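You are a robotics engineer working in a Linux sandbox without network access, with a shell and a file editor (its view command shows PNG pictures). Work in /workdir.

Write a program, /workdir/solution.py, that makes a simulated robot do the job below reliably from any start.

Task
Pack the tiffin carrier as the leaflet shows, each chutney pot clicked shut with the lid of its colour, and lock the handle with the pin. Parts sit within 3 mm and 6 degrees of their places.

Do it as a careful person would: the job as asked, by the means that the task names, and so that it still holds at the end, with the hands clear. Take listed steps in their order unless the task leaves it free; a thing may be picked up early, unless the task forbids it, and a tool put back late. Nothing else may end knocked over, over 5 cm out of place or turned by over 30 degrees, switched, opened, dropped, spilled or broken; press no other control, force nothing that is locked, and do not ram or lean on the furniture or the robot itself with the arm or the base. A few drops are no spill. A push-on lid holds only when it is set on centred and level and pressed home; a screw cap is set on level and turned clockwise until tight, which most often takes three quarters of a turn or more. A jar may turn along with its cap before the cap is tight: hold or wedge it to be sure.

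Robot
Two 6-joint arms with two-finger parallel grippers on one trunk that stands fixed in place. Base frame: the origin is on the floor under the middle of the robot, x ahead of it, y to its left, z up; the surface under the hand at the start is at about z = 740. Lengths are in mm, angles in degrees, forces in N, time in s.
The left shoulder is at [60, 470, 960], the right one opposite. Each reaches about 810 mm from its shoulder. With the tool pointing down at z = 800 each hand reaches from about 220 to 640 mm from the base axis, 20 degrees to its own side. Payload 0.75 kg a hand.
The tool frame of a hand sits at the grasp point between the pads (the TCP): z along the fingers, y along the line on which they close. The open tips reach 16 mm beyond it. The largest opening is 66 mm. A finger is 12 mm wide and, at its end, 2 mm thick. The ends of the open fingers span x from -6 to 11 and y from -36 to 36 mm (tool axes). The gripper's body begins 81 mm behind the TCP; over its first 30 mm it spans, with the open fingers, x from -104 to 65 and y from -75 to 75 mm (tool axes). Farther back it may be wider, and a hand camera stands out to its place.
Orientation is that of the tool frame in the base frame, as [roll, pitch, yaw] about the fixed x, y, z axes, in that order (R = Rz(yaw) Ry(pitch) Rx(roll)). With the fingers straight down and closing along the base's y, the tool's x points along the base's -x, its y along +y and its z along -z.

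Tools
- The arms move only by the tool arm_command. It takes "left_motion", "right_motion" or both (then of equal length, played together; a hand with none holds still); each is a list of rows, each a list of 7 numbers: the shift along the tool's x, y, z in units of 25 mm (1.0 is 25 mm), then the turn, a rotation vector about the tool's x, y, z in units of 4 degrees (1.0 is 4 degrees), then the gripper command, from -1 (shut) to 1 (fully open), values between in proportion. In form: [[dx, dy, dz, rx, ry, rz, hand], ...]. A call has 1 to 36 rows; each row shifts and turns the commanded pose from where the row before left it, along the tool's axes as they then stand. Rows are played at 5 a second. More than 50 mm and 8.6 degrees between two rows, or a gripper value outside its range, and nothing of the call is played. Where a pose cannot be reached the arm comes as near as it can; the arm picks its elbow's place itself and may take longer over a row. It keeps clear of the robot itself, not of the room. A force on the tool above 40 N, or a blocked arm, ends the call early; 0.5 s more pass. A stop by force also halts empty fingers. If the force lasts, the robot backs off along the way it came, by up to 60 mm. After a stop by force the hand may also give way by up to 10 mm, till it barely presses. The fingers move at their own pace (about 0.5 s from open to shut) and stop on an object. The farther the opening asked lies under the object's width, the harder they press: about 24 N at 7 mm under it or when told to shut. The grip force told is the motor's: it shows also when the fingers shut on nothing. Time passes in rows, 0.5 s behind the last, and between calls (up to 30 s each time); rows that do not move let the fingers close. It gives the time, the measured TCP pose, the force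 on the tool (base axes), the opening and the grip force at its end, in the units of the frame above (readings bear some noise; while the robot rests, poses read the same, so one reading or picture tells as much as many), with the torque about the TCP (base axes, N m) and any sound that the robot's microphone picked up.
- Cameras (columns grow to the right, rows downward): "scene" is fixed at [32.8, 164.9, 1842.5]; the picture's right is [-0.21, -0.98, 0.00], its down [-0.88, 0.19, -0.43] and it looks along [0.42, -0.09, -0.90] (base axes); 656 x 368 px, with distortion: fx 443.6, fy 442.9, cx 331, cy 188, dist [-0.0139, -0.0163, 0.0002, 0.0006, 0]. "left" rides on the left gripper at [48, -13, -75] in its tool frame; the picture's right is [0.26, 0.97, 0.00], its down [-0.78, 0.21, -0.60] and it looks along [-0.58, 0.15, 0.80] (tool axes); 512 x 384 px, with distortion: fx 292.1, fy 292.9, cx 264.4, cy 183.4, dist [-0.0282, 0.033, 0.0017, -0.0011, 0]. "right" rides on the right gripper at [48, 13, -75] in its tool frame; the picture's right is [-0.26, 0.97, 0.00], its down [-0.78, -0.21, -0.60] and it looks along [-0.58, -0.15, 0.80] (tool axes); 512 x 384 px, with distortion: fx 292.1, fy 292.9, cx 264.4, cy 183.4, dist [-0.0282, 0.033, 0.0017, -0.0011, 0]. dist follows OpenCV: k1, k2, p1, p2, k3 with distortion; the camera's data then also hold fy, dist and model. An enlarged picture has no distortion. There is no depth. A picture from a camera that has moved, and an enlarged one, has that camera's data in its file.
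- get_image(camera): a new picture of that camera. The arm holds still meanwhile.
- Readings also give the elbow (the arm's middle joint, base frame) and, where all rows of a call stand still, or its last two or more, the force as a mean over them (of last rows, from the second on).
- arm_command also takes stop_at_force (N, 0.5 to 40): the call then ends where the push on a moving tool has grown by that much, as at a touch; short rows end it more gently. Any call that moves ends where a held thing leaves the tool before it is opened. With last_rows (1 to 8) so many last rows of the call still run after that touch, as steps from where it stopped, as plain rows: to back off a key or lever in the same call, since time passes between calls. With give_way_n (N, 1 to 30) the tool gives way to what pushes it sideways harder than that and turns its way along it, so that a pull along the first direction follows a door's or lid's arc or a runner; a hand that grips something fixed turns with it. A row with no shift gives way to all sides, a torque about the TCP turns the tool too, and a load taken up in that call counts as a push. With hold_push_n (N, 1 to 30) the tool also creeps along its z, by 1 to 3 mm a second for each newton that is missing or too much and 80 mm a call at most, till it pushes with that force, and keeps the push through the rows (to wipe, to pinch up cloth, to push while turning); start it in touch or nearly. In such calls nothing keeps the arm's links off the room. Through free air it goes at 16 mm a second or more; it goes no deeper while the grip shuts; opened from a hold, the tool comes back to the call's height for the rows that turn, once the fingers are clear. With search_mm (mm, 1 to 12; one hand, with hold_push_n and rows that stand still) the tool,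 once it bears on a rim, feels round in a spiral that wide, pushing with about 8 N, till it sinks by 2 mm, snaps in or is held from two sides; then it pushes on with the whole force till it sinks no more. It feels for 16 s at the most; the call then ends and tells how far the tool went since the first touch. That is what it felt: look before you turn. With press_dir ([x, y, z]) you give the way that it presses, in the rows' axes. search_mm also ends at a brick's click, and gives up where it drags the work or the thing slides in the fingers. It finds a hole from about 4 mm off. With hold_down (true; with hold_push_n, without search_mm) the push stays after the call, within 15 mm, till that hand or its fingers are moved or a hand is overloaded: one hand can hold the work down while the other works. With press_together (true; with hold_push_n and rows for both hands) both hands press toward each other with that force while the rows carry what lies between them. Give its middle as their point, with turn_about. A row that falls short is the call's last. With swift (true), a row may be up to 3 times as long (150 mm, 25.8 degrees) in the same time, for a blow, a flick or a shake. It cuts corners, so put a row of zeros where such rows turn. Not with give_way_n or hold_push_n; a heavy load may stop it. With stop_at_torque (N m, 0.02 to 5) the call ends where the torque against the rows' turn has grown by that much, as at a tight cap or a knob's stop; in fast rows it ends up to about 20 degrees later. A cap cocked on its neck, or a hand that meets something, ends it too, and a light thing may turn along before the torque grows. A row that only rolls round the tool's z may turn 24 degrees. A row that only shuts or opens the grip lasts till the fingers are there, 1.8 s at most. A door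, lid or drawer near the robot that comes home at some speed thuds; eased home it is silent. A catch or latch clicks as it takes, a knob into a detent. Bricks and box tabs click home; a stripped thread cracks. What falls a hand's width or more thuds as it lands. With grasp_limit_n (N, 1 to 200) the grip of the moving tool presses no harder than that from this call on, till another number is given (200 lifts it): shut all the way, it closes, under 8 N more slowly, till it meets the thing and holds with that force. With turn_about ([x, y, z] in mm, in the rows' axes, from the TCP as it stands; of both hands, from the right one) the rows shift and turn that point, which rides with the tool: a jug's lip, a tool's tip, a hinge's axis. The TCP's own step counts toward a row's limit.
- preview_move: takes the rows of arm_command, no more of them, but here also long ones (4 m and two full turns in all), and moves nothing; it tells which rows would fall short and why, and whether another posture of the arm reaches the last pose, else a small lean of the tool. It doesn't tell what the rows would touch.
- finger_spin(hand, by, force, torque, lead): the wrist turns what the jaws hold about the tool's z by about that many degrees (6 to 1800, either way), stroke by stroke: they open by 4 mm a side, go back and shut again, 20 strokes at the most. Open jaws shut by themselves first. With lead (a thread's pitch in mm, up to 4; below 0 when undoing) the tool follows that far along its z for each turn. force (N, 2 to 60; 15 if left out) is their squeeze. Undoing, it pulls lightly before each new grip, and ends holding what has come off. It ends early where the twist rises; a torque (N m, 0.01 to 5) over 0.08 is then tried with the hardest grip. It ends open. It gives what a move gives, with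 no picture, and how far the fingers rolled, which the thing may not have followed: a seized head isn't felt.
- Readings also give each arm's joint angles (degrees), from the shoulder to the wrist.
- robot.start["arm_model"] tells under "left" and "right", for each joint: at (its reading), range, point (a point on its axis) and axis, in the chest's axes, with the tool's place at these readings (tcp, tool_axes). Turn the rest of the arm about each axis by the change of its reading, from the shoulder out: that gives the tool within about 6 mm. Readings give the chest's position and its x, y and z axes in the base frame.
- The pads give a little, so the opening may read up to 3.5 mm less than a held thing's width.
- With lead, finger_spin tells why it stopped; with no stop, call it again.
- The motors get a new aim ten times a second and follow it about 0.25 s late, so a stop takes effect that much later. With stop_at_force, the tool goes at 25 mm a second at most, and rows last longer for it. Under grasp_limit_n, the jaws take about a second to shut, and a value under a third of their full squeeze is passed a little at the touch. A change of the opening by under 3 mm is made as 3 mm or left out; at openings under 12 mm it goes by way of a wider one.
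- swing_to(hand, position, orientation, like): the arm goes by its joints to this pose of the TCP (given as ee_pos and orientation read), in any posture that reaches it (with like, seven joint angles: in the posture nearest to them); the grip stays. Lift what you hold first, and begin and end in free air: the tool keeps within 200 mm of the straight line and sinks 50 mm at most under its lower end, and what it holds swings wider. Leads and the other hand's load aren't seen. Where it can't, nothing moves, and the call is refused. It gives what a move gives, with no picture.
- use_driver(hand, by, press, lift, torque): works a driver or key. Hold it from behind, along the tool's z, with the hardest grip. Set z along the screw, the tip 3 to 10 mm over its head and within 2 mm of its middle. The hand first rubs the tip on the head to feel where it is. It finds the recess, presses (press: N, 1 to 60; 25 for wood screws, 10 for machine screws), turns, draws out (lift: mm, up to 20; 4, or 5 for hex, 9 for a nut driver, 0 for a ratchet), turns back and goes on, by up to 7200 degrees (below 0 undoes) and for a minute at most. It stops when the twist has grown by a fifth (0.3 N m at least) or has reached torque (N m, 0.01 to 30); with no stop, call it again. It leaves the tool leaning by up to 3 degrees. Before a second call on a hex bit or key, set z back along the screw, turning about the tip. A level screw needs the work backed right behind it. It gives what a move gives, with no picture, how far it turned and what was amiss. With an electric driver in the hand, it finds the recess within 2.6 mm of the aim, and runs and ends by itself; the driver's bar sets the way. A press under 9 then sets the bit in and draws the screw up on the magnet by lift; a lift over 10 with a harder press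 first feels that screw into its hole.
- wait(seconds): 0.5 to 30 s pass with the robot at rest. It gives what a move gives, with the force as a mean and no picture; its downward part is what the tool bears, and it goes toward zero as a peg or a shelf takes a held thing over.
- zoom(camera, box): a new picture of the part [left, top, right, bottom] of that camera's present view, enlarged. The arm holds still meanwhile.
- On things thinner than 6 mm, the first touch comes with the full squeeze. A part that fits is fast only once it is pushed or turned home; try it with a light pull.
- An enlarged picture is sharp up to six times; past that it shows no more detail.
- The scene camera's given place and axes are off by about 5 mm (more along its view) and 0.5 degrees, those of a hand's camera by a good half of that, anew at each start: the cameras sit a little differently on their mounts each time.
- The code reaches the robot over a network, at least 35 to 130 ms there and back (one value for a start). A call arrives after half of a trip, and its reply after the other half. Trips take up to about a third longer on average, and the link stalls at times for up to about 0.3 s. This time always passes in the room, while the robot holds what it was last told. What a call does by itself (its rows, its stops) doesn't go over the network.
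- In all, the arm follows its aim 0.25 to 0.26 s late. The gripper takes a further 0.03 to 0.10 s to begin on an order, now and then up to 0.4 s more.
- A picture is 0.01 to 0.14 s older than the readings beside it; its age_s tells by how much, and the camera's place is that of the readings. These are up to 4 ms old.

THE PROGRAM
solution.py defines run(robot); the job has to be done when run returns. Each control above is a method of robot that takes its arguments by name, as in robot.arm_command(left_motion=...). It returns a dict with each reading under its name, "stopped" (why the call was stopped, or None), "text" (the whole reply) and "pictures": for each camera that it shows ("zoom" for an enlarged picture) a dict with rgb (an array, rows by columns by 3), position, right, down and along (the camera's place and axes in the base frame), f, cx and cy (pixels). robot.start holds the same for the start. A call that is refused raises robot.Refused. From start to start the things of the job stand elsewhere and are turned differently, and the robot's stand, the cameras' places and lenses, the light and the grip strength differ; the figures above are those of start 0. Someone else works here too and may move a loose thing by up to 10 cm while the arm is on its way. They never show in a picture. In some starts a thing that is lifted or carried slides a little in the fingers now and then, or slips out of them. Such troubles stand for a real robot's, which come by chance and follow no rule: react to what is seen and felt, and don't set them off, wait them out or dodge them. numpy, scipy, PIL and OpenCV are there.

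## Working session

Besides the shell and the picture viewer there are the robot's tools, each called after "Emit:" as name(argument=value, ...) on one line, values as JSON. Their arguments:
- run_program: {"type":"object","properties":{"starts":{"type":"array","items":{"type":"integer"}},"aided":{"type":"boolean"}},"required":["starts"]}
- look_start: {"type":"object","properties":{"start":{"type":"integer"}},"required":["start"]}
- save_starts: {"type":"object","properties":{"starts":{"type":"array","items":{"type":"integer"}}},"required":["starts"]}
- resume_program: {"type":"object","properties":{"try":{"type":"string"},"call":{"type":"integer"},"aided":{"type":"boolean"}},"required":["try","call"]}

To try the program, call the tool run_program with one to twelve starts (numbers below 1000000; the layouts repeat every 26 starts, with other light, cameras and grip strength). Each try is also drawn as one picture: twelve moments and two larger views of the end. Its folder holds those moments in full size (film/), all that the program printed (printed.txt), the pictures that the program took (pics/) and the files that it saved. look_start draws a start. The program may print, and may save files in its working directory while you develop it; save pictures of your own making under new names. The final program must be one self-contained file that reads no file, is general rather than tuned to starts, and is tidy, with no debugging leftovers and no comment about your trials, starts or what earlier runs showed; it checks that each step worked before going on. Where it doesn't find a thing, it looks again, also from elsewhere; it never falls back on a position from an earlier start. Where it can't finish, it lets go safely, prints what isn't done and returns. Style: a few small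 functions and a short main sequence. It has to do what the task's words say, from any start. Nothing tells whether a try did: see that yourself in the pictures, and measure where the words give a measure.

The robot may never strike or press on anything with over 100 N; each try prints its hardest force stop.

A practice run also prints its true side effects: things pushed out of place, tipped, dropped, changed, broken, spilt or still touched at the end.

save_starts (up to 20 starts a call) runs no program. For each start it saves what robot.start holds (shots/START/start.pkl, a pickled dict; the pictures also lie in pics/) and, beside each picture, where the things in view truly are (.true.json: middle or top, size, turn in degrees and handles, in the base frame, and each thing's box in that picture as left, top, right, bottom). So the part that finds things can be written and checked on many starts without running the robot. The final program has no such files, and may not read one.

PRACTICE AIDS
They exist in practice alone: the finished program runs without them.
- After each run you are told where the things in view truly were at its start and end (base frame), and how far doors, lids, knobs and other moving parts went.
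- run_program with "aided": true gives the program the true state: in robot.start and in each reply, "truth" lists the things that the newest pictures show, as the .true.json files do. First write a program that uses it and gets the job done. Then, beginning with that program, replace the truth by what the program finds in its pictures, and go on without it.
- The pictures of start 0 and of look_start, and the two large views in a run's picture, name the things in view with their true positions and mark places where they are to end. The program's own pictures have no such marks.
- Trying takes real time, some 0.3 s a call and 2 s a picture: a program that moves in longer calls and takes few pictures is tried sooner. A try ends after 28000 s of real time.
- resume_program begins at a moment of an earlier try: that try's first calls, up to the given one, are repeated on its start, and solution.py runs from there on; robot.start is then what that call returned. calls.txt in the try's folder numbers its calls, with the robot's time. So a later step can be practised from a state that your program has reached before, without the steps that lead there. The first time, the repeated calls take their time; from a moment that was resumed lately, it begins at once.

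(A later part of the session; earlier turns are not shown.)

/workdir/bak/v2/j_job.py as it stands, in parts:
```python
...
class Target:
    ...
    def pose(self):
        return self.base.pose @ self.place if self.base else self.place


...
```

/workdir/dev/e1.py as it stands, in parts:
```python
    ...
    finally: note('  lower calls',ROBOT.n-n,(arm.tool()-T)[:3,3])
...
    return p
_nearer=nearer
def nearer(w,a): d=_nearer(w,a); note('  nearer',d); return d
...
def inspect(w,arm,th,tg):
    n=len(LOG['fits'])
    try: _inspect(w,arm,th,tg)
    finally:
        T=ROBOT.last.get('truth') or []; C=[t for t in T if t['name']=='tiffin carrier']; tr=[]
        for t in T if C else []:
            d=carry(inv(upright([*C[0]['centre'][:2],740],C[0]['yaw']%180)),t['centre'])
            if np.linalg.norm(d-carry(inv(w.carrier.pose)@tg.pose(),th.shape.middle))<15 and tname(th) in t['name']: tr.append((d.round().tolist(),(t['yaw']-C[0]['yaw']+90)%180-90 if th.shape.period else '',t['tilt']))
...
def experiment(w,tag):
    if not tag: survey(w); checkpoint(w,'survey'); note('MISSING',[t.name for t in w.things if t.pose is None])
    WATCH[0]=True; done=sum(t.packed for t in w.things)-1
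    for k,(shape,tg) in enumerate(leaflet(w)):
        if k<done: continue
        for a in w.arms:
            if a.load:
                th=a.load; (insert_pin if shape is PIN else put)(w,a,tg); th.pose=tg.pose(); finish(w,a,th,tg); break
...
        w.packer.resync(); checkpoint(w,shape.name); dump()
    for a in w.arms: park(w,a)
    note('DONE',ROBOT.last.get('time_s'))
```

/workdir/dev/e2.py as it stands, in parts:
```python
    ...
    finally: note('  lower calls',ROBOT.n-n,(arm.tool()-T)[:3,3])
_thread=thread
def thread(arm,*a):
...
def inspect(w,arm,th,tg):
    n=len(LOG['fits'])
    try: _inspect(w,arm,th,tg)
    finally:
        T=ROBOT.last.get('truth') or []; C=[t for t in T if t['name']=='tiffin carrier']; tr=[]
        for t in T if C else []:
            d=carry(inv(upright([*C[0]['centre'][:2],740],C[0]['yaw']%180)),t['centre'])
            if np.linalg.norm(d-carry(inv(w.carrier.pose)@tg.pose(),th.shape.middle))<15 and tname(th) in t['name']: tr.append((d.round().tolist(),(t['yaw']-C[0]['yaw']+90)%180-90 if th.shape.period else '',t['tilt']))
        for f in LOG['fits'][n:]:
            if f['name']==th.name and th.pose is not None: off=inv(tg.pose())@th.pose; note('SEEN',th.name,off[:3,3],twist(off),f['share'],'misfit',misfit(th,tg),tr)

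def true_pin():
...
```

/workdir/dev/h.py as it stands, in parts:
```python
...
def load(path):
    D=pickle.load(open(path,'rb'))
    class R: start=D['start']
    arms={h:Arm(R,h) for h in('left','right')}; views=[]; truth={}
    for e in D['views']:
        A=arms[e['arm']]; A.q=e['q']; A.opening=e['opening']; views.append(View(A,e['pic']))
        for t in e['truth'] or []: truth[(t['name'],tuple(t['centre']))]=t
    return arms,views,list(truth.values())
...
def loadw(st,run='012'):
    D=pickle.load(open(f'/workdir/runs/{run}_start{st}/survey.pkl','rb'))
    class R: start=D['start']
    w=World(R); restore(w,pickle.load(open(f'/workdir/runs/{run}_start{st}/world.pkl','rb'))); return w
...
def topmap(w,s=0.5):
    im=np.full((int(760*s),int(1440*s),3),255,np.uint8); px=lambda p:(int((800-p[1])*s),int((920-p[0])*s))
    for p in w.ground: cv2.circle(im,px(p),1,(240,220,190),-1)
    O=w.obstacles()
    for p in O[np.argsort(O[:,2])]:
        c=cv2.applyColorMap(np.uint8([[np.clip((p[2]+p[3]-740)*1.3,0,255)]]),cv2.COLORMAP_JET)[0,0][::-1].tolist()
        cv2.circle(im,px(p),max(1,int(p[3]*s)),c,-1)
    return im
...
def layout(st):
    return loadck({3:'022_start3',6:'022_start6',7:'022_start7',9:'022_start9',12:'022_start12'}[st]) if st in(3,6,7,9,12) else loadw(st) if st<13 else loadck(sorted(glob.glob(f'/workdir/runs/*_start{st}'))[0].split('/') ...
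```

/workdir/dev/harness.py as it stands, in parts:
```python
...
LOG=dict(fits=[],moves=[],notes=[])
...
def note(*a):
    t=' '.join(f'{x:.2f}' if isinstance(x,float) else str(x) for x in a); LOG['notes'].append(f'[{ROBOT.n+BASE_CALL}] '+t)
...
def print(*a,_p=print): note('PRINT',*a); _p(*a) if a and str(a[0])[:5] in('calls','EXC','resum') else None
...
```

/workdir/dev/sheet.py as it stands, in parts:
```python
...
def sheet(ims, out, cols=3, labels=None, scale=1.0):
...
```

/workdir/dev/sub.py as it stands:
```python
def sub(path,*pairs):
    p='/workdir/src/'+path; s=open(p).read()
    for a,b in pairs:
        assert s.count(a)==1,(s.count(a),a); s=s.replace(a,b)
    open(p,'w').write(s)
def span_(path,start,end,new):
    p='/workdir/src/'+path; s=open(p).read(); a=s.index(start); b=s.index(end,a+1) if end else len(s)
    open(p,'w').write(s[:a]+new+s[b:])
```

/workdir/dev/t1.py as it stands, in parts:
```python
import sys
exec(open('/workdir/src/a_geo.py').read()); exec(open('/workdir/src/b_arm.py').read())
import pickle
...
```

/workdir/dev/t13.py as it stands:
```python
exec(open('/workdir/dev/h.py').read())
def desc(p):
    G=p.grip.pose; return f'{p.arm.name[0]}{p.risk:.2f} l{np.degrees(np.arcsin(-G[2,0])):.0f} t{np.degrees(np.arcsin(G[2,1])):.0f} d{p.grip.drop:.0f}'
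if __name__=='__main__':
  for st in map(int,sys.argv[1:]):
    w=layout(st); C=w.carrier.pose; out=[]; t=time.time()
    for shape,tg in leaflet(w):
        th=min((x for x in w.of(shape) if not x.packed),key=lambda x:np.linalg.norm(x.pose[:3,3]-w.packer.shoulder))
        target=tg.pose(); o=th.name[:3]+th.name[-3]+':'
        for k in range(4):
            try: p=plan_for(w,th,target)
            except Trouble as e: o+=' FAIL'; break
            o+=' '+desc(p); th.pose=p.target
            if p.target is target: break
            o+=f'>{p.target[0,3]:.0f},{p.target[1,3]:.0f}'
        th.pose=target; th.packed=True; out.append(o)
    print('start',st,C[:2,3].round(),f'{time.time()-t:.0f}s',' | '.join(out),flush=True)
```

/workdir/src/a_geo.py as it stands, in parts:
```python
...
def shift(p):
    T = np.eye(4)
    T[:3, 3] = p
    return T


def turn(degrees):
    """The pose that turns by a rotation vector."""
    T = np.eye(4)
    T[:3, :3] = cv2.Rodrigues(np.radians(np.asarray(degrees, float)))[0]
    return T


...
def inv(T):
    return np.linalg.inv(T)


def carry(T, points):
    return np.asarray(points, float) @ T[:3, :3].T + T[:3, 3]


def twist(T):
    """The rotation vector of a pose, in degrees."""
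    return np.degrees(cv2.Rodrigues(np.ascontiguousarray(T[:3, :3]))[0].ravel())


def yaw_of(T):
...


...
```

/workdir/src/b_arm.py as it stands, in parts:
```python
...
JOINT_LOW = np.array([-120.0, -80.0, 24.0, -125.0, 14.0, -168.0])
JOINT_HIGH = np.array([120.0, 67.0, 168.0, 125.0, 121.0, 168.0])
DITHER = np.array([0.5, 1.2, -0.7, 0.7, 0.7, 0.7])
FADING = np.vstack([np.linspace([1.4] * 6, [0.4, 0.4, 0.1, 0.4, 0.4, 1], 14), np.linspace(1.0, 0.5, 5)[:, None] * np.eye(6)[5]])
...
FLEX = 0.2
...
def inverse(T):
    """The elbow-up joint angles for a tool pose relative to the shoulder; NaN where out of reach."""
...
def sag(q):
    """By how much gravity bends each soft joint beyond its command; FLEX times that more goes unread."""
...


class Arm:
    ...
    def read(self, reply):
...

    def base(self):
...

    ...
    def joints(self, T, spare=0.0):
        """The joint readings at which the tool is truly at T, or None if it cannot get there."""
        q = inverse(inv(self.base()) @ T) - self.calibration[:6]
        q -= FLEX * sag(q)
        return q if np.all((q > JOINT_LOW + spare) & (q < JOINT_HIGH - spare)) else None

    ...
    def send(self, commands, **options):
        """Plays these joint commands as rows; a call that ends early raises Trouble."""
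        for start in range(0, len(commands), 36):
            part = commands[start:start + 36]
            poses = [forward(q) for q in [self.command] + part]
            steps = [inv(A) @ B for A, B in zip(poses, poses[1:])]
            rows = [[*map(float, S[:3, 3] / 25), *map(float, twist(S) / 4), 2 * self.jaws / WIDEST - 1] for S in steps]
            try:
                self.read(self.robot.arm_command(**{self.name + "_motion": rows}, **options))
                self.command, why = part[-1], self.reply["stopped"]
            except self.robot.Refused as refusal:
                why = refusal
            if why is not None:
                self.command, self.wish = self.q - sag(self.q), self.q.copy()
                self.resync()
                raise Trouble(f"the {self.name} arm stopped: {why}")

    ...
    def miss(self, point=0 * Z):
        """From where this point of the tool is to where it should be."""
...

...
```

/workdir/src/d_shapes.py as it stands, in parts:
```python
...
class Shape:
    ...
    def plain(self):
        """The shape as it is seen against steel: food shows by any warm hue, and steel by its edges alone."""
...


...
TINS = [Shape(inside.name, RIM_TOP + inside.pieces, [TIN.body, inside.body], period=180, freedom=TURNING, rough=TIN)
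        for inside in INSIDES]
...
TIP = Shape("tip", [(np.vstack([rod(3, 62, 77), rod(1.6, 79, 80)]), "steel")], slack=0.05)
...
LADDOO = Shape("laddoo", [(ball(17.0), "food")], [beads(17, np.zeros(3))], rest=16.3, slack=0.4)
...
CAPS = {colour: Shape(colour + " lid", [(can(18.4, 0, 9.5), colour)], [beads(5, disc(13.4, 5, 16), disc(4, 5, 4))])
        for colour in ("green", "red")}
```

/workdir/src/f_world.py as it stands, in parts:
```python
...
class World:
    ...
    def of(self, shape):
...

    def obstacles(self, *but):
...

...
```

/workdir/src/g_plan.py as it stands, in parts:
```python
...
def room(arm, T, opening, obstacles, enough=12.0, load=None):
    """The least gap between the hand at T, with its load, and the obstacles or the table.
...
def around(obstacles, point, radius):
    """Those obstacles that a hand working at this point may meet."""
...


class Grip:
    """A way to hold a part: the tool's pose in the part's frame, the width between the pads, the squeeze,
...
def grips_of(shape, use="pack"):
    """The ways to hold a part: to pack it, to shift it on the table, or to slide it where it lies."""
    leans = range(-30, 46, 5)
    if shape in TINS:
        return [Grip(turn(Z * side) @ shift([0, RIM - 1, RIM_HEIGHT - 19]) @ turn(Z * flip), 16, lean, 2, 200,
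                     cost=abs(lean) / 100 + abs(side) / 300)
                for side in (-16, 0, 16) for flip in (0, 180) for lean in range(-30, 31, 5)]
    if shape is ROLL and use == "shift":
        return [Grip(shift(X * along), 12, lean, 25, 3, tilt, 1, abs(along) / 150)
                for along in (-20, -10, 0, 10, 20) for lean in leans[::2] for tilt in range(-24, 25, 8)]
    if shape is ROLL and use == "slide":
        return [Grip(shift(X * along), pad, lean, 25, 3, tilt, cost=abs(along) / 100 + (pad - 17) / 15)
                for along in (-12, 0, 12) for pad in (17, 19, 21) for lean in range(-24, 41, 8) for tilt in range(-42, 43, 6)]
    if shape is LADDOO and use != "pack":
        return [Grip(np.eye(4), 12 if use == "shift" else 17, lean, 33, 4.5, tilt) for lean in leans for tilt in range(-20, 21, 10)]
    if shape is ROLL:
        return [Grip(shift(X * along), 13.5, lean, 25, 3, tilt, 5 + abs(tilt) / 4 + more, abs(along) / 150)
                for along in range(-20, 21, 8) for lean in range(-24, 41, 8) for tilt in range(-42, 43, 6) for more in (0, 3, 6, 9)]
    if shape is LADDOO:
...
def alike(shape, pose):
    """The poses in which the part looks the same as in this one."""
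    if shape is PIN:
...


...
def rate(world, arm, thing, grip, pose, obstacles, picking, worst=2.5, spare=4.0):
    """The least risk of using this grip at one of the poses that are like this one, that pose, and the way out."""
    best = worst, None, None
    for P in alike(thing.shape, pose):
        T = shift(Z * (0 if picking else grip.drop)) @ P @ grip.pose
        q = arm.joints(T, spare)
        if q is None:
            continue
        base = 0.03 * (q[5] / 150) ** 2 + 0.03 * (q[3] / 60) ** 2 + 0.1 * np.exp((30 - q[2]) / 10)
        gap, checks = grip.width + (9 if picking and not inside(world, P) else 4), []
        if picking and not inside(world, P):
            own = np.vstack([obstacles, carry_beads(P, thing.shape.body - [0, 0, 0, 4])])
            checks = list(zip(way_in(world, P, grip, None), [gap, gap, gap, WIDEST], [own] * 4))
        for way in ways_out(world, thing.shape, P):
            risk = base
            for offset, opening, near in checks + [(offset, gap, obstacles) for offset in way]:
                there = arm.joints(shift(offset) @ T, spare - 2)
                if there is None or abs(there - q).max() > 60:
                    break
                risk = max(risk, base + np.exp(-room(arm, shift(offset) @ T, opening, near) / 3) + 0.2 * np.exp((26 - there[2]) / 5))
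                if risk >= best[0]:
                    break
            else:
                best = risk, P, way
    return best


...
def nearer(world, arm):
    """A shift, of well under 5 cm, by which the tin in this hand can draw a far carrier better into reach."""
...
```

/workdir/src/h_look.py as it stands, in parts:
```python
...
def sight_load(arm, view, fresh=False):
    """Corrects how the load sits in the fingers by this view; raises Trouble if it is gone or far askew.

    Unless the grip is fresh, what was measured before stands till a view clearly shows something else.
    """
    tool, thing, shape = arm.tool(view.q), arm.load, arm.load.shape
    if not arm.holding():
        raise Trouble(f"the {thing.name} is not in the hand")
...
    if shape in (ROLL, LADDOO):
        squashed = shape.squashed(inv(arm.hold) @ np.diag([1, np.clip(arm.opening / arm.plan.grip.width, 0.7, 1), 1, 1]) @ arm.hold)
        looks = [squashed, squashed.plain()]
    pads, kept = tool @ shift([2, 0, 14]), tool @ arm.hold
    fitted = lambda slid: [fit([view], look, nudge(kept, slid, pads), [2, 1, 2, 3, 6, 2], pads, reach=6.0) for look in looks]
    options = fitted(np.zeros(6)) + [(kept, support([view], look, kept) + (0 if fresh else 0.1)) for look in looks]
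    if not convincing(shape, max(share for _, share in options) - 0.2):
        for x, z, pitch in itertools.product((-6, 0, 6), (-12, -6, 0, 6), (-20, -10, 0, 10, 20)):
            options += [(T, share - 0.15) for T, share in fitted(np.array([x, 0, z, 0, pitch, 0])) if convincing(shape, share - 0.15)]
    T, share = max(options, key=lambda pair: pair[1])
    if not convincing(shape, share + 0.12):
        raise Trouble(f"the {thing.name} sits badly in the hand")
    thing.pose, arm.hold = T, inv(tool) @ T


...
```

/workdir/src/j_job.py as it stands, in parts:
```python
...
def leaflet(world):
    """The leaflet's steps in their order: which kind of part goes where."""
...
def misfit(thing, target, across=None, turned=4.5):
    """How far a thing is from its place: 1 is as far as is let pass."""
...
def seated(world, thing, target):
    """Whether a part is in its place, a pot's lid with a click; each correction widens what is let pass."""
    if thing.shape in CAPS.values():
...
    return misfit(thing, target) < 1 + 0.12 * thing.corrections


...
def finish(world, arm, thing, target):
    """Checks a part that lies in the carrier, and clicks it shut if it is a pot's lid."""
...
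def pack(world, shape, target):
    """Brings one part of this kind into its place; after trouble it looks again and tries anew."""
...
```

```bash
cd /workdir; cat > tmp/ed.py <<'E'
import sys; sys.path.insert(0,'dev')
from sub import *
sub('h_look.py',('looks = [shape] if fresh and not shape.small else [shape.plain()]','looks = [shape if fresh else shape.plain()]'))
sub('j_job.py',('''    return misfit(thing, target) < 1 + 0.12 * thing.corrections and (world.packer.snapped or thing.shape not in CAPS.values())
''','''    if thing.shape in CAPS.values():
        return world.packer.snapped and misfit(thing, target) < 2
    return misfit(thing, target) < 1 + 0.12 * thing.corrections
'''))
s=open('dev/e1.py').read()
a=s.index('_thread=thread'); b=s.index('_nearer=nearer')
s=s[:a]+'''_push_pin=push_pin
def push_pin(arm,T,stroke):
    n=ROBOT.n; ok=_push_pin(arm,T,stroke); note('  push_pin',ok,'calls',ROBOT.n-n,'miss',arm.miss(),'tip',arm.miss(carry(arm.hold,TIP.middle))); return ok
_slide_plan=slide_plan
def slide_plan(w,th,tg):
    p=_slide_plan(w,th,tg)
    if p: G=p.grip.pose; note('SLIDE',th.name,p.arm.name,p.risk,f'l{np.degrees(np.arcsin(-G[2,0])):.0f} t{np.degrees(np.arcsin(G[2,1])):.0f}',(inv(tg.pose())@th.pose)[:3,3])
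    return p
'''+s[b:]
s=s.replace("""        for f in LOG['fits'][n:]:
            if f['name']==th.name and th.pose is not None: off=inv(tg.pose())@th.pose; note('SEEN',th.name,off[:3,3],twist(off),f['share'],'misfit',misfit(th,tg),tr)
""","""        for f in [f for f in LOG['fits'][n:] if f['name']==th.name and th.pose is not None][:1]:
            off=inv(tg.pose())@th.pose; note('SEEN',th.name,off[:3,3],twist(off),f['share'],'misfit',misfit(th,tg),'in carrier',(inv(w.carrier.pose)@th.pose)[:2,3],tr)
""").replace("th.pose=tg.pose(); finish(w,a,th,tg); break\n        else: pack(w,shape,tg)","th.pose=tg.pose(); finish(w,a,th,tg); break\n        if sum(t.packed for t in w.things)-1<=k: pack(w,shape,tg)")
open('dev/e1.py','w').write(s)
s=open('dev/t13.py').read().replace('loadw(st)','layout(st)'); open('dev/t13.py','w').write(s)
E
python3 tmp/ed.py; (python3 dev/t13.py 0 1 2 3 4 5 6 > tmp/o1 2>&1 &) ; python3 dev/t13.py 7 8 9 10 11 12 > tmp/o2 2>&1; sleep 45; cat tmp/o1 tmp/o2 | cut -c1-900
```

```text
start 0 [538.  83.] 38s ribt: l0.16 l-5 t0 d0 | cheo: r0.08 l-10 t0 d1>338,-74 l0.94 l-16 t0 d14 | cheo: r0.18 l0 t-24 d1>374,-122 l1.22 l0 t30 d12 | cheo: r0.30 l-19 t-16 d1>338,-74 l0.60 l0 t18 d12 | thrt: l0.16 l-5 t0 d0 | grep: l0.31 l-30 t0 d0 | grep: r0.04 l-5 t0 d0>320,-56 l0.98 l5 t0 d0 | redp: l0.29 l15 t0 d0 | grel: r0.28 l-30 t0 d0>338,-74 l0.37 l25 t0 d0 | grel: r0.18 l-15 t0 d0>320,-56 l0.88 l5 t0 d0 | redl: r0.15 l0 t0 d0>320,-56 l0.24 l10 t0 d0 | quat: l0.18 l-5 t0 d0 | ladd: l0.60 l-25 t0 d8 | ladd: r0.04 l-5 t0 d0>320,-56 l0.58 l-25 t-8 d8 | ladd: r0.05 l-5 t0 d0>320,-56 l0.66 l-20 t0 d8 | ladd: r0.04 l-5 t0 d0>320,-56 l0.71 l5 t8 d8 | tifl: l0.13 l-20 t0 d0 | hand: l0.12 l9 t20 d0 | pinp: r0.17 l15 t0 d0
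start 1 [513. 187.] 70s ribt: l0.05 l0 t0 d0 | cheo: l0.15 l-20 t-8 d1>326,400 l0.78 l-8 t0 d14 | cheo: r0.09 l0 t0 d1>332,-26 l0.80 l0 t0 d14 | cheo: r0.07 l-10 t0 d1>308,-44 l0.59 l0 t18 d12 | thrt: l0.05 l0 t0 d0 | grep: l0.18 l20 t0 d0 | grep: l0.20 l20 t0 d0 | redp: r0.12 l-15 t0 d0>296,22 l0.05 l-5 t0 d0 | grel: l1.03 l45 t0 d0>296,658 l0.31 l20 t0 d0 | grel: l0.46 l35 t0 d0 | redl: l0.13 l5 t0 d0 | quat: l0.05 l0 t0 d0 | ladd: l0.44 l-10 t0 d8 | ladd: r0.05 l-5 t0 d0>296,22 l0.40 l-10 t0 d8 | ladd: r0.05 l-5 t0 d0>296,22 l0.41 l-10 t0 d8 | ladd: r0.06 l-5 t10 d0>296,22 l0.39 l-10 t0 d8 | tifl: l0.05 l-5 t0 d0 | hand: l0.06 l-5 t10 d0 | pinp: r0.27 l15 t0 d0
start 2 [487.  78.] 58s ribt: l0.05 l0 t0 d0 | cheo: r0.12 l0 t8 d1>416,-14 l0.84 l8 t0 d14 | cheo: r0.09 l0 t8 d1>416,-14 l0.90 l-8 t0 d14 | cheo: r0.15 l-20 t0 d1>416,-14 l0.60 l0 t18 d12 | thrt: l0.06 l0 t0 d0 | grep: l0.18 l20 t0 d0 | grep: l0.33 l15 t0 d0 | redp: r0.15 l-20 t0 d0>284,-50 l0.08 l5 t0 d0 | grel: r0.15 l0 t0 d0>326,-80 l0.26 l20 t0 d0 | grel: r0.23 l-20 t0 d0>326,-80 l0.36 l15 t0 d0 | redl: r0.12 l0 t0 d0>296,-74 l0.19 l5 t0 d0 | quat: l0.05 l0 t0 d0 | ladd: r0.06 l-5 t-10 d0>326,-80 l0.49 l15 t0 d8 | ladd: r0.04 l-5 t0 d0>296,-74 l0.47 l-10 t0 d8 | ladd: r0.04 l-5 t0 d0>296,-74 l0.49 l-15 t0 d8 | ladd: r0.10 l-5 t-20 d0>296,-74 l0.50 l-10 t0 d5 | tifl: l0.08 l-10 t0 d0 | hand: l0.08 l5 t10 d0 | pinp: r0.15 l15 t0 d0
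start 3 [481. 181.] 65s ribt: l0.05 l0 t0 d0 | cheo: l1.03 l0 t30 d12 | cheo: l0.84 l6 t36 d14 | cheo: r0.30 l-20 t8 d1>362,22 l0.58 l0 t18 d12 | thrt: l0.05 l0 t0 d0 | grep: l0.18 l20 t0 d0 | grep: l0.19 l20 t0 d0 | redp: l0.10 l0 t0 d0 | grel: l2.39 l-20 t0 d0>296,652 l0.29 l20 t0 d0 | grel: l0.41 l30 t0 d0 | redl: l0.26 l15 t0 d0 | quat: l0.05 l0 t0 d0 | ladd: r0.10 l-5 t20 d0>296,22 l0.46 l-15 t0 d8 | ladd: r0.05 l-5 t0 d0>296,22 l0.40 l-10 t0 d8 | ladd: r0.05 l-5 t0 d0>296,22 l0.40 l-10 t0 d8 | ladd: r0.09 l-10 t10 d0>296,22 l0.39 l-10 t0 d8 | tifl: l0.04 l-5 t0 d0 | hand: l0.05 l-5 t0 d0 | pinp: r0.21 l15 t0 d0
start 4 [556.  79.] 54s ribt: l0.25 l-10 t0 d0 | cheo: r0.14 l-20 t8 d1>470,4 l0.99 l16 t0 d14 | cheo: r0.23 l-30 t0 d1>470,4 r0.18 l-20 t0 d1>470,4 r0.18 l-20 t0 d1>470,4 r0.18 l-20 t0 d1>470,4 | cheo: r0.09 l0 t-8 d1>422,-68 l0.81 l0 t24 d17 | thrt: l0.25 l-10 t0 d0 | grep: l0.29 l-30 t0 d0 | grep: r0.04 l-5 t0 d0>332,-68 r0.04 l-5 t0 d0>332,-68 r0.04 l-5 t0 d0>332,-68 r0.04 l-5 t0 d0>332,-68 | redp: r0.41 l40 t0 d0>332,-68 l0.32 l15 t0 d0 | grel: FAIL | grel: r0.23 l-25 t0 d0>380,-92 l0.40 l30 t0 d0 | redl: r0.17 l-15 t0 d0>350,-86 l0.35 l15 t0 d0 | quat: l0.26 l-10 t0 d0 | ladd: r0.05 l-5 t0 d0>350,-86 l0.64 l25 t0 d8 | ladd: r0.04 l-5 t0 d0>350,-86 l0.63 l-25 t-8 d8 | ladd: r0.04 l-5 t0 d0>350,-86 l0.76 l-25 t0 d8 | ladd: r0.04 l-5 t0 d0>350,-86 l1.17 l10 t8 d8 | tifl: l0.15 l-20 t0 d0 | hand: l0.15 l-14 t-20 d0 | pinp: r0.17 l15 t0 d0
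start 5 [502. 127.] 67s ribt: l0.05 l0 t0 d0 | cheo: r0.23 l0 t24 d1>422,40 l0.79 l0 t0 d14 | cheo: l1.19 l0 t42 d16 | cheo: r0.16 l-10 t8 d1>452,22 l0.59 l0 t18 d12 | thrt: l0.05 l0 t0 d0 | grep: l0.18 l20 t0 d0 | grep: l0.22 l20 t0 d0 | redp: r0.10 l-10 t0 d0>284,-2 l0.05 l0 t0 d0 | grel: r0.36 l30 t0 d0>410,-2 l0.30 l20 t0 d0 | grel: r0.20 l15 t0 d0>410,-2 l0.26 l20 t0 d0 | redl: l0.10 l0 t0 d0 | quat: l0.07 l0 t0 d0 | ladd: r0.05 l-5 t0 d0>332,-38 l0.47 l15 t0 d8 | ladd: r0.05 l0 t0 d0>284,-8 l0.42 l-10 t0 d8 | ladd: r0.24 l-28 t20 d0>284,-8 l0.42 l-10 t0 d8 | ladd: r0.04 l-5 t0 d0>284,-8 l0.41 l-10 t0 d8 | tifl: l0.06 l5 t0 d0 | hand: l0.06 l0 t10 d0 | pinp: r0.18 l15 t0 d0
start 7 [478. 115.] 71s ribt: l0.05 l0 t0 d0 | cheo: l0.13 l0 t-16 d1>302,322 l0.78 l-8 t0 d14 | cheo: r0.22 l-10 t-16 d1>410,22 l0.82 l0 t0 d14 | cheo: r0.13 l0 t-8 d1>422,-2 l0.59 l0 t18 d12 | thrt: l0.04 l0 t0 d0 | grep: l0.29 l-30 t0 d0 | grep: r0.12 l15 t0 d0>398,-20 l0.21 l20 t0 d0 | redp: l0.05 l0 t0 d0 | grel: l0.28 l20 t0 d0 | grel: l0.25 l20 t0 d0 | redl: r0.24 l-20 t0 d0>296,-38 l0.14 l0 t0 d0 | quat: l0.05 l0 t0 d0 | ladd: r0.05 l-5 t0 d0>326,-44 l0.47 l15 t0 d8 | ladd: r0.10 l-5 t20 d0>284,-14 l0.42 l-10 t0 d8 | ladd: r0.04 l0 t0 d0>284,-14 l0.42 l-10 t0 d8 | ladd: r0.42 l39 t10 d0>284,-14 l0.41 l-10 t0 d8 | tifl: l0.06 l0 t0 d0 | hand: l0.06 l0 t10 d0 | pinp: r0.16 l15 t0 d0
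start 8 [480. 243.] 49s ribt: l0.05 l0 t0 d0 | cheo: l0.97 l0 t30 d12 | cheo: l1.23 l-6 t36 d14 | cheo: r0.53 l-30 t-8 d1>398,82 l0.60 l0 t-18 d12 | thrt: l0.05 l0 t0 d0 | grep: l0.20 l20 t0 d0 | grep: l0.19 l20 t0 d0 | redp: l0.04 l-5 t0 d0 | grel: l0.24 l20 t0 d0 | grel: l0.27 l20 t0 d0 | redl: r0.44 l35 t0 d0>302,76 l0.13 l0 t0 d0 | quat: l0.06 l0 t0 d0 | ladd: l0.45 l-10 t0 d8 | ladd: l0.53 l-20 t0 d8 | ladd: l0.66 l-30 t0 d8 | ladd: r0.06 l-5 t-10 d0>302,76 l0.39 l-10 t0 d8 | tifl: l0.04 l-5 t0 d0 | hand: l0.05 l-5 t10 d0 | pinp: l0.31 l15 t0 d0
start 9 [509. 110.] 59s ribt: l0.05 l0 t0 d0 | cheo: r0.14 l0 t16 d1>290,-74 l0.84 l-8 t0 d14 | cheo: r0.16 l10 t16 d1>290,-74 l0.90 l-8 t0 d14 | cheo: r0.13 l-10 t0 d1>470,-14 l0.60 l0 t18 d12 | thrt: l0.05 l0 t0 d0 | grep: l0.18 l20 t0 d0 | grep: r0.10 l-15 t0 d0>320,-68 l0.29 l15 t0 d0 | redp: l0.08 l5 t0 d0 | grel: r0.31 l-30 t0 d0>332,-68 l0.33 l15 t0 d0 | grel: r0.21 l-20 t0 d0>332,-68 l0.26 l20 t0 d0 | redl: l0.15 l5 t0 d0 | quat: l0.07 l0 t0 d0 | ladd: l0.48 l15 t0 d8 | ladd: r0.04 l-5 t0 d0>290,-2 l0.44 l-10 t0 d8 | ladd: r0.04 l-5 t0 d0>290,-2 l0.46 l-10 t0 d8 | ladd: r0.07 l-5 t10 d0>290,-2 l0.45 l-10 t0 d8 | tifl: l0.08 l-10 t0 d0 | hand: l0.08 l5 t10 d0 | pinp: r0.17 l15 t0 d0
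start 10 [522. 237.] 56s ribt: l0.05 l0 t0 d0 | cheo: FAIL | cheo: r0.09 l0 t-8 d1>338,28 l0.79 l0 t0 d14 | cheo: r0.09 l0 t0 d1>338,28 l0.58 l0 t18 d12 | thrt: l0.05 l0 t0 d0 | grep: l0.18 l20 t0 d0 | grep: l0.20 l20 t0 d0 | redp: l0.04 l-5 t0 d0 | grel: l0.25 l20 t0 d0 | grel: l0.86 l20 t0 d0 | redl: l0.12 l5 t0 d0 | quat: l0.53 l-25 t0 d0 | ladd: l0.58 l-25 t8 d8 | ladd: r0.08 l-10 t10 d0>344,82 l0.39 l-10 t0 d8 | ladd: r0.12 l5 t-20 d0>344,82 l0.40 l-10 t0 d8 | ladd: FAIL | tifl: l0.05 l-5 t0 d0 | hand: l0.05 l-5 t10 d0 | pinp: l0.47 l10 t0 d0
start 11 [544. 153.] 53s ribt: l0.06 l0 t0 d0 | cheo: r0.08 l0 t0 d1>326,22 l0.79 l0 t0 d14 | cheo: r0.08 l0 t0 d1>326,22 l0.94 l-16 t0 d14 | cheo: r0.08 l0 t0 d1>356,-20 l0.58 l0 t18 d12 | thrt: l0.05 l0 t0 d0 | grep: l0.21 l20 t0 d0 | grep: l0.32 l-30 t0 d0 | redp: r0.06 l0 t0 d0>338,-2 l0.07 l5 t0 d0 | grel: FAIL | grel: r0.30 l-30 t0 d0>338,-2 l0.35 l15 t0 d0 | redl: r0.19 l10 t0 d0>338,-2 l0.17 l5 t0 d0 | quat: l0.56 l-25 t0 d0 | ladd: l0.49 l15 t0 d8 | ladd: r0.13 l-14 t20 d0>338,-2 l0.46 l-10 t0 d8 | ladd: r0.05 l-5 t0 d0>338,-2 l0.48 l-15 t0 d8 | ladd: r0.20 l-23 t20 d0>338,-2 l0.48 l-10 t0 d5 | tifl: l0.09 l10 t0 d0 | hand: l0.09 l5 t10 d0 | pinp: r0.22 l15 t0 d0
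start 12 [539. 135.] 51s ribt: l0.06 l0 t0 d0 | cheo: l0.14 l-20 t8 d1>356,316 l0.79 l0 t0 d14 | cheo: r0.09 l-10 t0 d1>368,-14 l0.95 l-16 t0 d14 | cheo: r0.20 l-19 t16 d1>482,28 l0.61 l0 t18 d12 | thrt: l0.06 l0 t0 d0 | grep: l0.18 l20 t0 d0 | grep: r0.06 l-10 t0 d0>338,-8 l0.31 l10 t0 d0 | redp: l0.28 l15 t0 d0 | grel: FAIL | grel: r0.29 l-30 t0 d0>368,-14 l0.39 l10 t0 d0 | redl: r0.18 l10 t0 d0>338,-8 l0.17 l5 t0 d0 | quat: l0.12 l0 t0 d0 | ladd: r0.04 l-5 t0 d0>350,-32 l0.49 l15 t0 d8 | ladd: r0.10 l-5 t20 d0>338,-8 l0.49 l-10 t0 d5 | ladd: FAIL | ladd: r0.09 l-5 t20 d0>338,-8 l0.49 l-5 t8 d8 | tifl: l0.09 l10 t0 d0 | hand: l0.09 l0 t20 d0 | pinp: r0.20 l15 t0 d0
```

```bash
cd /workdir; cat > dev/t52.py <<'E'
exec(open('/workdir/dev/t13.py').read().split('\nif __name__')[0])
def upto(st,name,k):
    w=layout(st); n=0
    for shape,tg in leaflet(w):
        th=min((x for x in w.of(shape) if not x.packed),key=lambda x:np.linalg.norm(x.pose[:3,3]-w.packer.shoulder))
        if shape.name==name:
            if n==k: return w,th,tg
            n+=1
        th.pose=tg.pose(); th.packed=True
CASES=[(4,'cheela roll',1),(4,'green pot',1),(4,'green lid',0),(10,'cheela roll',0),(10,'laddoo',3),(11,'green lid',0),(12,'green lid',0),(12,'laddoo',2),(3,'green lid',0),(1,'green lid',0)]
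if __name__=='__main__':
  ims=[]
  for c in CASES:
    w,th,tg=upto(*c); p=th.pose[:3,3]; print(c,p.round(),round(yaw_of(th.pose)),[round(np.linalg.norm((p-a.shoulder)[:2])) for a in w.arms],[(t.name,int(np.linalg.norm((t.pose[:3,3]-p)[:2]))) for t in w.things if t is not th and not(t.packed and t is not w.carrier) and np.linalg.norm((t.pose[:3,3]-p)[:2])<60+t.shape.size*0.8])
    im=topmap(w,1.0); u=(int(800-p[1]),int(920-p[0])); cv2.circle(im,u,25,(255,0,255),2); im=np.pad(im,((200,200),(200,200),(0,0))); ims.append(im[u[1]+40:u[1]+360,u[0]+40:u[0]+360])
  sheet(ims,'/workdir/tmp/a.png',5,labels=[f'{c[0]} {c[1]}' for c in CASES])
E
python3 dev/t52.py
```

```text
(4, 'cheela roll', 1) [ 649. -225.  755.] 167 [911, 638] []
(4, 'green pot', 1) [ 433. -121.  740.] 0 [699, 511] []
(4, 'green lid', 0) [501. -51. 741.] 0 [683, 608] [('carrier', 140), ('green lid', 73)]
(10, 'cheela roll', 0) [600.  51. 754.] 67 [683, 750] [('laddoo', 71), ('green lid', 45)]
(10, 'laddoo', 3) [656. -68. 757.] 0 [802, 719] []
(11, 'green lid', 0) [596.  23. 741.] 0 [698, 728] [('carrier', 140)]
(12, 'green lid', 0) [596.  19. 741.] 0 [700, 725] [('carrier', 128)]
(12, 'laddoo', 2) [ 727. -213.  758.] 0 [954, 715] []
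(3, 'green lid', 0) [546.  49. 740.] 0 [644, 711] [('carrier', 147), ('green lid', 62)]
(1, 'green lid', 0) [545.  64. 740.] 0 [633, 721] [('carrier', 127), ('red lid', 71)]
```

View /workdir/tmp/a.png

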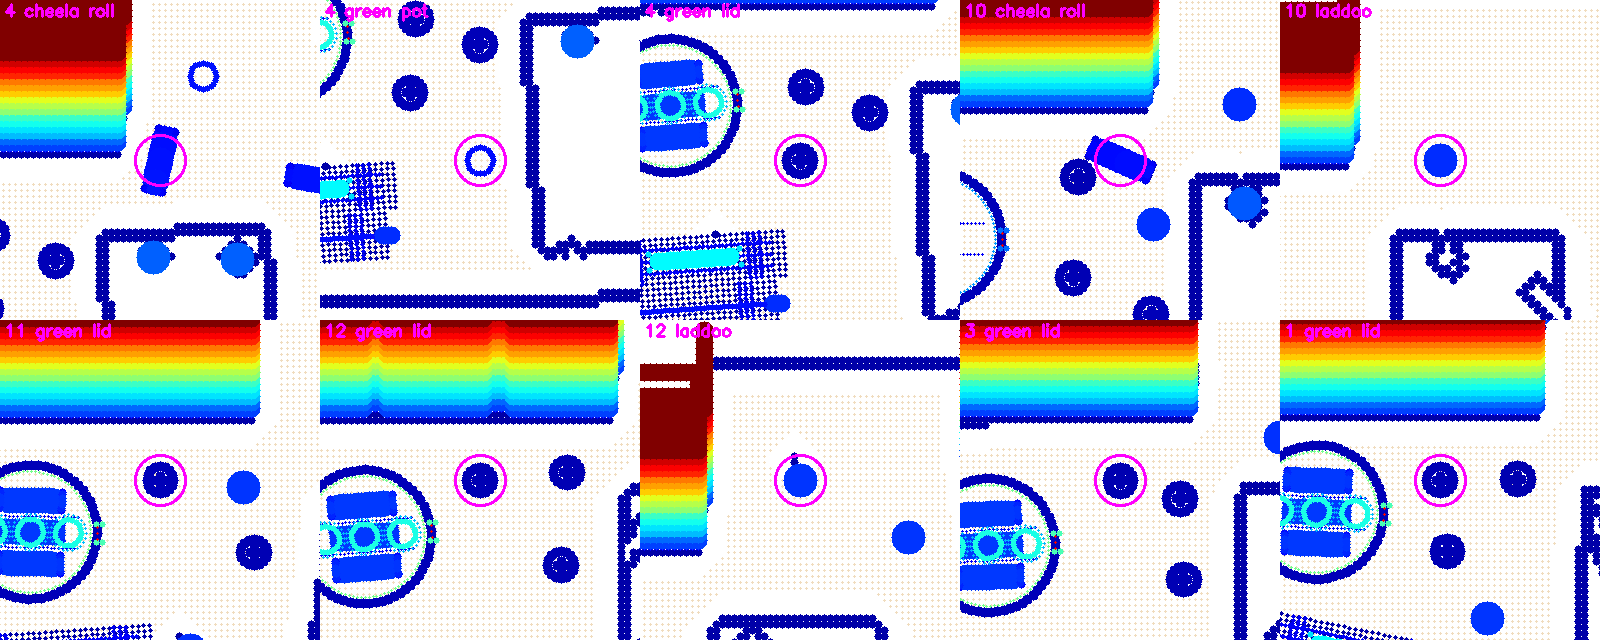

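```bash
cd /workdir; cat > dev/t53.py <<'E'
exec(open('/workdir/dev/t52.py').read().split('\nif __name__')[0])
import pickle
print({k:v['range'] for k,v in enumerate(pickle.load(open('shots/0/start.pkl','rb'))['arm_model']['right']['joints'])} if 'joints' in pickle.load(open('shots/0/start.pkl','rb'))['arm_model']['right'] else list(pickle.load(open('shots/0/start.pkl','rb'))['arm_model']['right']))
def raw(arm,T):
    q=inverse(inv(arm.base())@T)-arm.calibration[:6]; return q-FLEX*sag(q)
for c in [CASES[i] for i in (2,3,4,5,6,7)]:
    w,th,tg=upto(*c); S=th.shape; print(c); near=around(w.obstacles(th),th.pose[:3,3],250)
    for arm in w.arms:
        rows=[]
        for lean in range(-45,61,5):
          for tilt in ([0] if 'lid' in c[1] else range(-30,31,10)):
            g=Grip(shift(Z*(2.8+abs(lean)/25)),16,lean,36.5,10,aside=np.clip(lean/6,-3,3)) if 'lid' in c[1] else Grip(np.eye(4),12,lean,33 if S is LADDOO else 25,3,tilt)
            for P in alike(S,th.pose):
                T=P@g.pose; q=raw(arm,T)
                if not np.isfinite(q).all() or q[2]<24: continue
                r=min(room(arm,shift(Z*z)@T,g.width+9,near) for z in(0,15,40))
                rows.append((round(min(r,6),1),-abs(lean),lean,tilt,q.round(),raw(arm,T@shift(-Z*60)).round()))
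        rows.sort(key=lambda r:r[:2],reverse=True)
        for r in rows[:4]: print('   ',arm.name[0],r[0],*r[2:])
E
python3 dev/t53.py
```

```text
['at', 'range', 'point', 'axis', 'slides', 'tcp', 'tool_axes']
(4, 'green lid', 0)
    l 6 -30 0 [-55.  69.  37.  19.  48. 139.] [-56.  56.  53.  20.  46. 135.]
    l 6 30 0 [-54.  70.  34.  18.  50. -41.] [-56.  56.  51.  20.  47. -44.]
    l 6 35 0 [-55.  66.  44.  26.  41. -48.] [-57.  53.  60.  28.  40. -53.]
    l 6 35 0 [-57.  71.  33.  28.  52. -57.] [-59.  58.  50.  31.  50. -62.]
    r 6 -5 0 [  44.   67.   35.   -3.   76. -133.] [  44.   61.   35.   -3.   81. -133.]
    r 6 -5 0 [  43.   66.   37.   -2.   74. -143.] [  44.   60.   38.   -2.   79. -143.]
    r 6 -5 0 [  43.   66.   38.   -1.   73. -154.] [  43.   59.   40.   -1.   78. -154.]
    r 6 -5 0 [  43.   65.   39.   -1.   72. -164.] [  43.   59.   41.   -1.   77. -164.]
(10, 'cheela roll', 0)
    l 5.9 -15 -20 [-33.  74.  24. -18.  59. -92.] [-31.  58.  45. -19.  54. -88.]
    l 4.8 20 20 [-31.  74.  25. -24.  58.  93.] [-30.  59.  45. -26.  54.  97.]
    l 4.3 -20 -20 [-31.  74.  25. -25.  58. -86.] [-29.  59.  45. -27.  54. -82.]
    l 3.8 25 20 [-30.  74.  25. -31.  59.  98.] [-27.  60.  45. -33.  55. 103.]
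    r -14.5 60 0 [ 37.  77.  32.  58.  28. -72.] [ 35.  60.  62.  80.  26. -98.]
    r -14.8 50 -10 [ 40.  77.  26.  25.  30. -48.] [ 39.  58.  59.  41.  21. -66.]
    r -17.2 55 -10 [ 40.  74.  35.  41.  23. -64.] [ 38.  57.  63.  67.  18. -92.]
    r -18.0 60 -10 [ 39.  74.  40.  62.  20. -85.] [  37.   58.   67.   92.   19. -118.]
(10, 'laddoo', 3)
    r 6 -30 -20 [  37.   73.   29.  -15.   43. -121.] [  38.   56.   54.  -18.   36. -116.]
    r 6 -30 -20 [  35.   71.   34.   -5.   39. -137.] [  35.   54.   57.   -6.   33. -136.]
    r 6 -30 -20 [  33.   71.   33.    6.   40. -155.] [  32.   55.   56.    8.   33. -158.]
    r 6 -30 -20 [  31.   74.   27.   15.   45. -171.] [  30.   56.   53.   18.   38. -177.]
(11, 'green lid', 0)
    l -2.7 60 0 [ -51.   71.   46.   70.   44. -102.] [ -55.   60.   64.   75.   47. -112.]
    l -3.9 55 0 [-50.  71.  44.  60.  44. -93.] [ -54.   59.   61.   65.   45. -102.]
    l -4.0 -40 0 [-41.  63.  53.  14.  25. 153.] [-42.  49.  71.  18.  21. 148.]
    l -4.3 45 0 [-30.  74.  33. -49.  50.  71.] [-26.  60.  53. -53.  48.  79.]
    r 6 -40 0 [  46.   72.   35.  -20.   36. -153.] [  47.   55.   59.  -25.   29. -146.]
    r 6 -40 0 [ 41.  71.  37.   8.  34. 166.] [ 40.  55.  61.  11.  26. 161.]
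    r 6 -40 0 [ 39.  74.  31.  19.  40. 148.] [ 37.  57.  57.  25.  32. 140.]
    r 6 40 0 [ 46.  73.  32. -19.  38.  26.] [ 47.  56.  58. -24.  30.  33.]
(12, 'green lid', 0)
    l -4.8 -35 0 [ -33.   73.   30.  -29.   51. -135.] [ -31.   57.   52.  -33.   46. -129.]
    l -5.4 30 0 [-40.  72.  29.   4.  50. -18.] [-41.  56.  52.   5.  44. -20.]
    l -6.3 40 0 [-32.  69.  39. -37.  44.  53.] [-30.  55.  58. -42.  41.  61.]
    l -6.7 -30 0 [-42.  74.  26.  11.  53. 148.] [-43.  57.  49.  13.  47. 144.]
    r 6 -35 0 [  43.   76.   25.   -3.   44. -175.] [  43.   57.   53.   -4.   34. -174.]
    r 6 -40 0 [  46.   71.   36.  -18.   34. -153.] [  47.   55.   60.  -23.   27. -146.]
    r 6 -40 0 [  43.   70.   40.   -4.   30. -173.] [  43.   54.   62.   -6.   23. -172.]
    r 6 -40 0 [ 41.  70.  38.  11.  32. 164.] [ 40.  54.  61.  14.  25. 160.]
(12, 'laddoo', 2)
    r 6 -25 -20 [  20.   75.   24.    4.   49. -146.] [  20.   57.   50.    4.   41. -147.]
    r 6 -25 20 [ 21.  74.  25.   2.  49. 136.] [ 21.  57.  50.   2.  41. 135.]
    r 6 -30 -20 [  26.   74.   28.  -20.   47. -109.] [  27.   57.   52.  -24.   40. -103.]
    r 6 -30 -20 [  24.   70.   35.  -12.   40. -124.] [  24.   54.   57.  -14.   34. -120.]
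```

```bash
cd /workdir; python3 -c "
import pickle
for s in (0,3,11):
    D=pickle.load(open(f'shots/{s}/start.pkl','rb')); m=D['arm_model']['right']; print(m['range'],m['at'])
print(m['axis'],m['point'])
"; python3 - <<'E'
import pickle,glob,numpy as np
for r in sorted(glob.glob('/workdir/runs/023_*'))[:8]:
    L=pickle.load(open(r+'/log.pkl','rb')); Q=np.array([m['q'] for m in L['moves']]); print(r[-8:],Q.max(0).round(),Q.min(0).round())
E
```

```text
[[-175.0, 175.0], [-104.0, 70.0], [0.0, 0.0], [2.0, 178.0], [-175.0, 175.0], [-105.0, 126.0], [-175.0, 175.0]] [43.1, 17.09, 0.0, 82.01, 0.03, 81.76, 42.81]
[[-175.0, 175.0], [-104.0, 70.0], [0.0, 0.0], [2.0, 178.0], [-175.0, 175.0], [-105.0, 126.0], [-175.0, 175.0]] [54.16, 27.03, 0.0, 61.36, 0.07, 92.55, 53.88]
[[-175.0, 175.0], [-104.0, 70.0], [0.0, 0.0], [2.0, 178.0], [-175.0, 175.0], [-105.0, 126.0], [-175.0, 175.0]] [60.64, 16.31, 0.0, 68.75, 0.03, 95.91, 60.31]
[[0.0, 0.0, 1.0], [-0.8715, 0.4903, 0.0], [0.0, 0.0, 0.0], [-0.8715, 0.4903, 0.0], [0.4885, 0.8683, 0.086], [-0.8715, 0.4903, 0.0005], [-0.0088, -0.0146, -0.9999]] [[60.0, -470.0, -48.1], [60.0, -470.0, 0.0], [60.0, -470.0, 0.0], [129.3, -346.8, 271.2], [227.0, -173.1, 288.4], [275.9, -86.3, 297.0], [275.0, -87.8, 192.3]]
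3_start0 [ 75.  63. 125.  65. 114. 163.] [ -72.  -36.   29.  -65.   21. -157.]
_start12 [ 65.  64. 143.  65. 110. 155.] [ -65.  -36.   31.  -65.   30. -161.]
3_start2 [ 65.  63. 141.  65. 110. 161.] [ -76.  -36.   26.  -65.   29. -163.]
3_start3 [ 70.  63. 140.  71. 116. 152.] [ -72.  -36.   30.  -69.   21. -164.]
3_start6 [ 71.  63. 140.  65. 117. 155.] [ -70.  -36.   29.  -65.   21. -159.]
3_start7 [ 65.  63. 139.  65. 110. 162.] [ -66.  -36.   29.  -65.   18. -163.]
3_start8 [ 66.  64. 144.  88. 115. 169.] [ -76.  -36.   42.  -65.   25. -152.]
3_start9 [ 65.  63. 136.  65. 110. 155.] [ -65.  -36.   26.  -65.   28. -166.]
```

```bash
cd /workdir; cat > tmp/ed.py <<'E'
import sys; sys.path.insert(0,'dev')
from sub import *
sub('b_arm.py',
('JOINT_HIGH = np.array([120.0, 67.0, 168.0, 125.0, 121.0, 168.0])\n','JOINT_HIGH = np.array([120.0, 68.5, 168.0, 125.0, 121.0, 168.0])\nSPARE = np.array([1, 0.2, 1, 1, 1, 1])\n'),
('np.all((q > JOINT_LOW + spare) & (q < JOINT_HIGH - spare))','np.all((q > JOINT_LOW + spare * SPARE) & (q < JOINT_HIGH - spare * SPARE))'),
('            part = commands[start:start + 36]\n','            part = list(np.minimum(commands[start:start + 36], JOINT_HIGH + 6 * SPARE))\n'))
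sub('g_plan.py',
('''    leans = range(-30, 46, 5)
''','''    leans = range(-40, 51, 5) if use == "shift" else range(-30, 46, 5)
'''),
('''        return [Grip(shift(X * along), 12, lean, 25, 3, tilt, 1, abs(along) / 150)
                for along in (-20, -10, 0, 10, 20) for lean in leans[::2] for tilt in range(-24, 25, 8)]
''','''        return [Grip(shift(X * along), max(12, 8 + abs(tilt) / 5), lean, 25, 3, tilt, 1, abs(along) / 150)
                for along in (-20, -10, 0, 10, 20) for lean in leans[::2] for tilt in range(-32, 33, 8)]
'''),
('base = 0.03 * (q[5] / 150) ** 2 + 0.03 * (q[3] / 60) ** 2 + 0.1 * np.exp((30 - q[2]) / 10)','base = 0.03 * (q[5] / 150) ** 2 + 0.03 * (q[3] / 60) ** 2 + 0.1 * np.exp((30 - q[2]) / 10) + 0.2 * np.exp((q[1] - 68) / 2)'))
s=open('dev/t13.py').read().replace("        th.pose=target; th.packed=True;","""        if shape is TINS[0]:
            a=w.packer; a.load=th; a.q=a.joints(target@p.grip.pose,-5) if a.joints(target@p.grip.pose,-5) is not None else a.joints(target@turn(Z*180)@p.grip.pose,-5); d=nearer(w,a); a.load=None; o+=f' pull{d[:2].round()}'; w.carrier.pose=shift(d)@w.carrier.pose; target=tg.pose()
        th.pose=target; th.packed=True;""").replace("' | '.join(out)","' | '.join(o for o in out if os.environ.get('ALL') or 'FAIL' in o or 'pull' in o or o.count('>')>1 or max(map(float,re.findall(r'[lr](\\d\\.\\d\\d)',o)))>(1.1 if 'che' in o else 0.7))")
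open('dev/t13.py','w').write(s)
E
python3 tmp/ed.py; (python3 dev/t13.py 0 1 2 3 4 5 6 > tmp/o1 2>&1 &) ; python3 dev/t13.py 7 8 9 10 11 12 > tmp/o2 2>&1; sleep 60; cat tmp/o1 tmp/o2 | cut -c1-700
```

```text
start 0 [538.  83.] 52s ribt: l0.16 l-5 t0 d0 pull[-20.  20.]
start 1 [513. 187.] 73s ribt: l0.05 l0 t0 d0 pull[-3. -3.] | grel: l0.99 l35 t0 d0
start 2 [487.  78.] 66s ribt: l0.05 l0 t0 d0 pull[-3. -3.]
start 3 [481. 181.] 71s ribt: l0.05 l0 t0 d0 pull[-3. -3.]
start 4 [556.  79.] 67s ribt: l0.25 l-10 t0 d0 pull[-36.  20.] | cheo: r0.08 l0 t0 d1>422,-68 l0.26 l-10 t16 d1>344,448 l0.80 l0 t0 d14 | cheo: r0.16 l-20 t-8 d1>422,-68 l0.22 l-30 t0 d1>350,478 l0.92 l-16 t0 d14
start 5 [502. 127.] 74s ribt: l0.05 l0 t0 d0 pull[-3. -3.]
start 7 [478. 115.] 70s ribt: l0.05 l0 t0 d0 pull[-3. -3.] | cheo: l1.20 l0 t30 d12
start 8 [480. 243.] 53s ribt: l0.05 l0 t0 d0 pull[-3. -3.]
start 9 [509. 110.] 70s ribt: l0.05 l0 t0 d0 pull[-3. -3.]
start 10 [522. 237.] 68s ribt: l0.05 l0 t0 d0 pull[-3. -3.]
start 11 [544. 153.] 64s ribt: l0.06 l0 t0 d0 pull[-3. -3.] | grel: FAIL
start 12 [539. 135.] 70s ribt: l0.06 l0 t0 d0 pull[-3. -3.] | grel: r0.77 l45 t0 d0>368,-14 l0.26 l20 t0 d0
```

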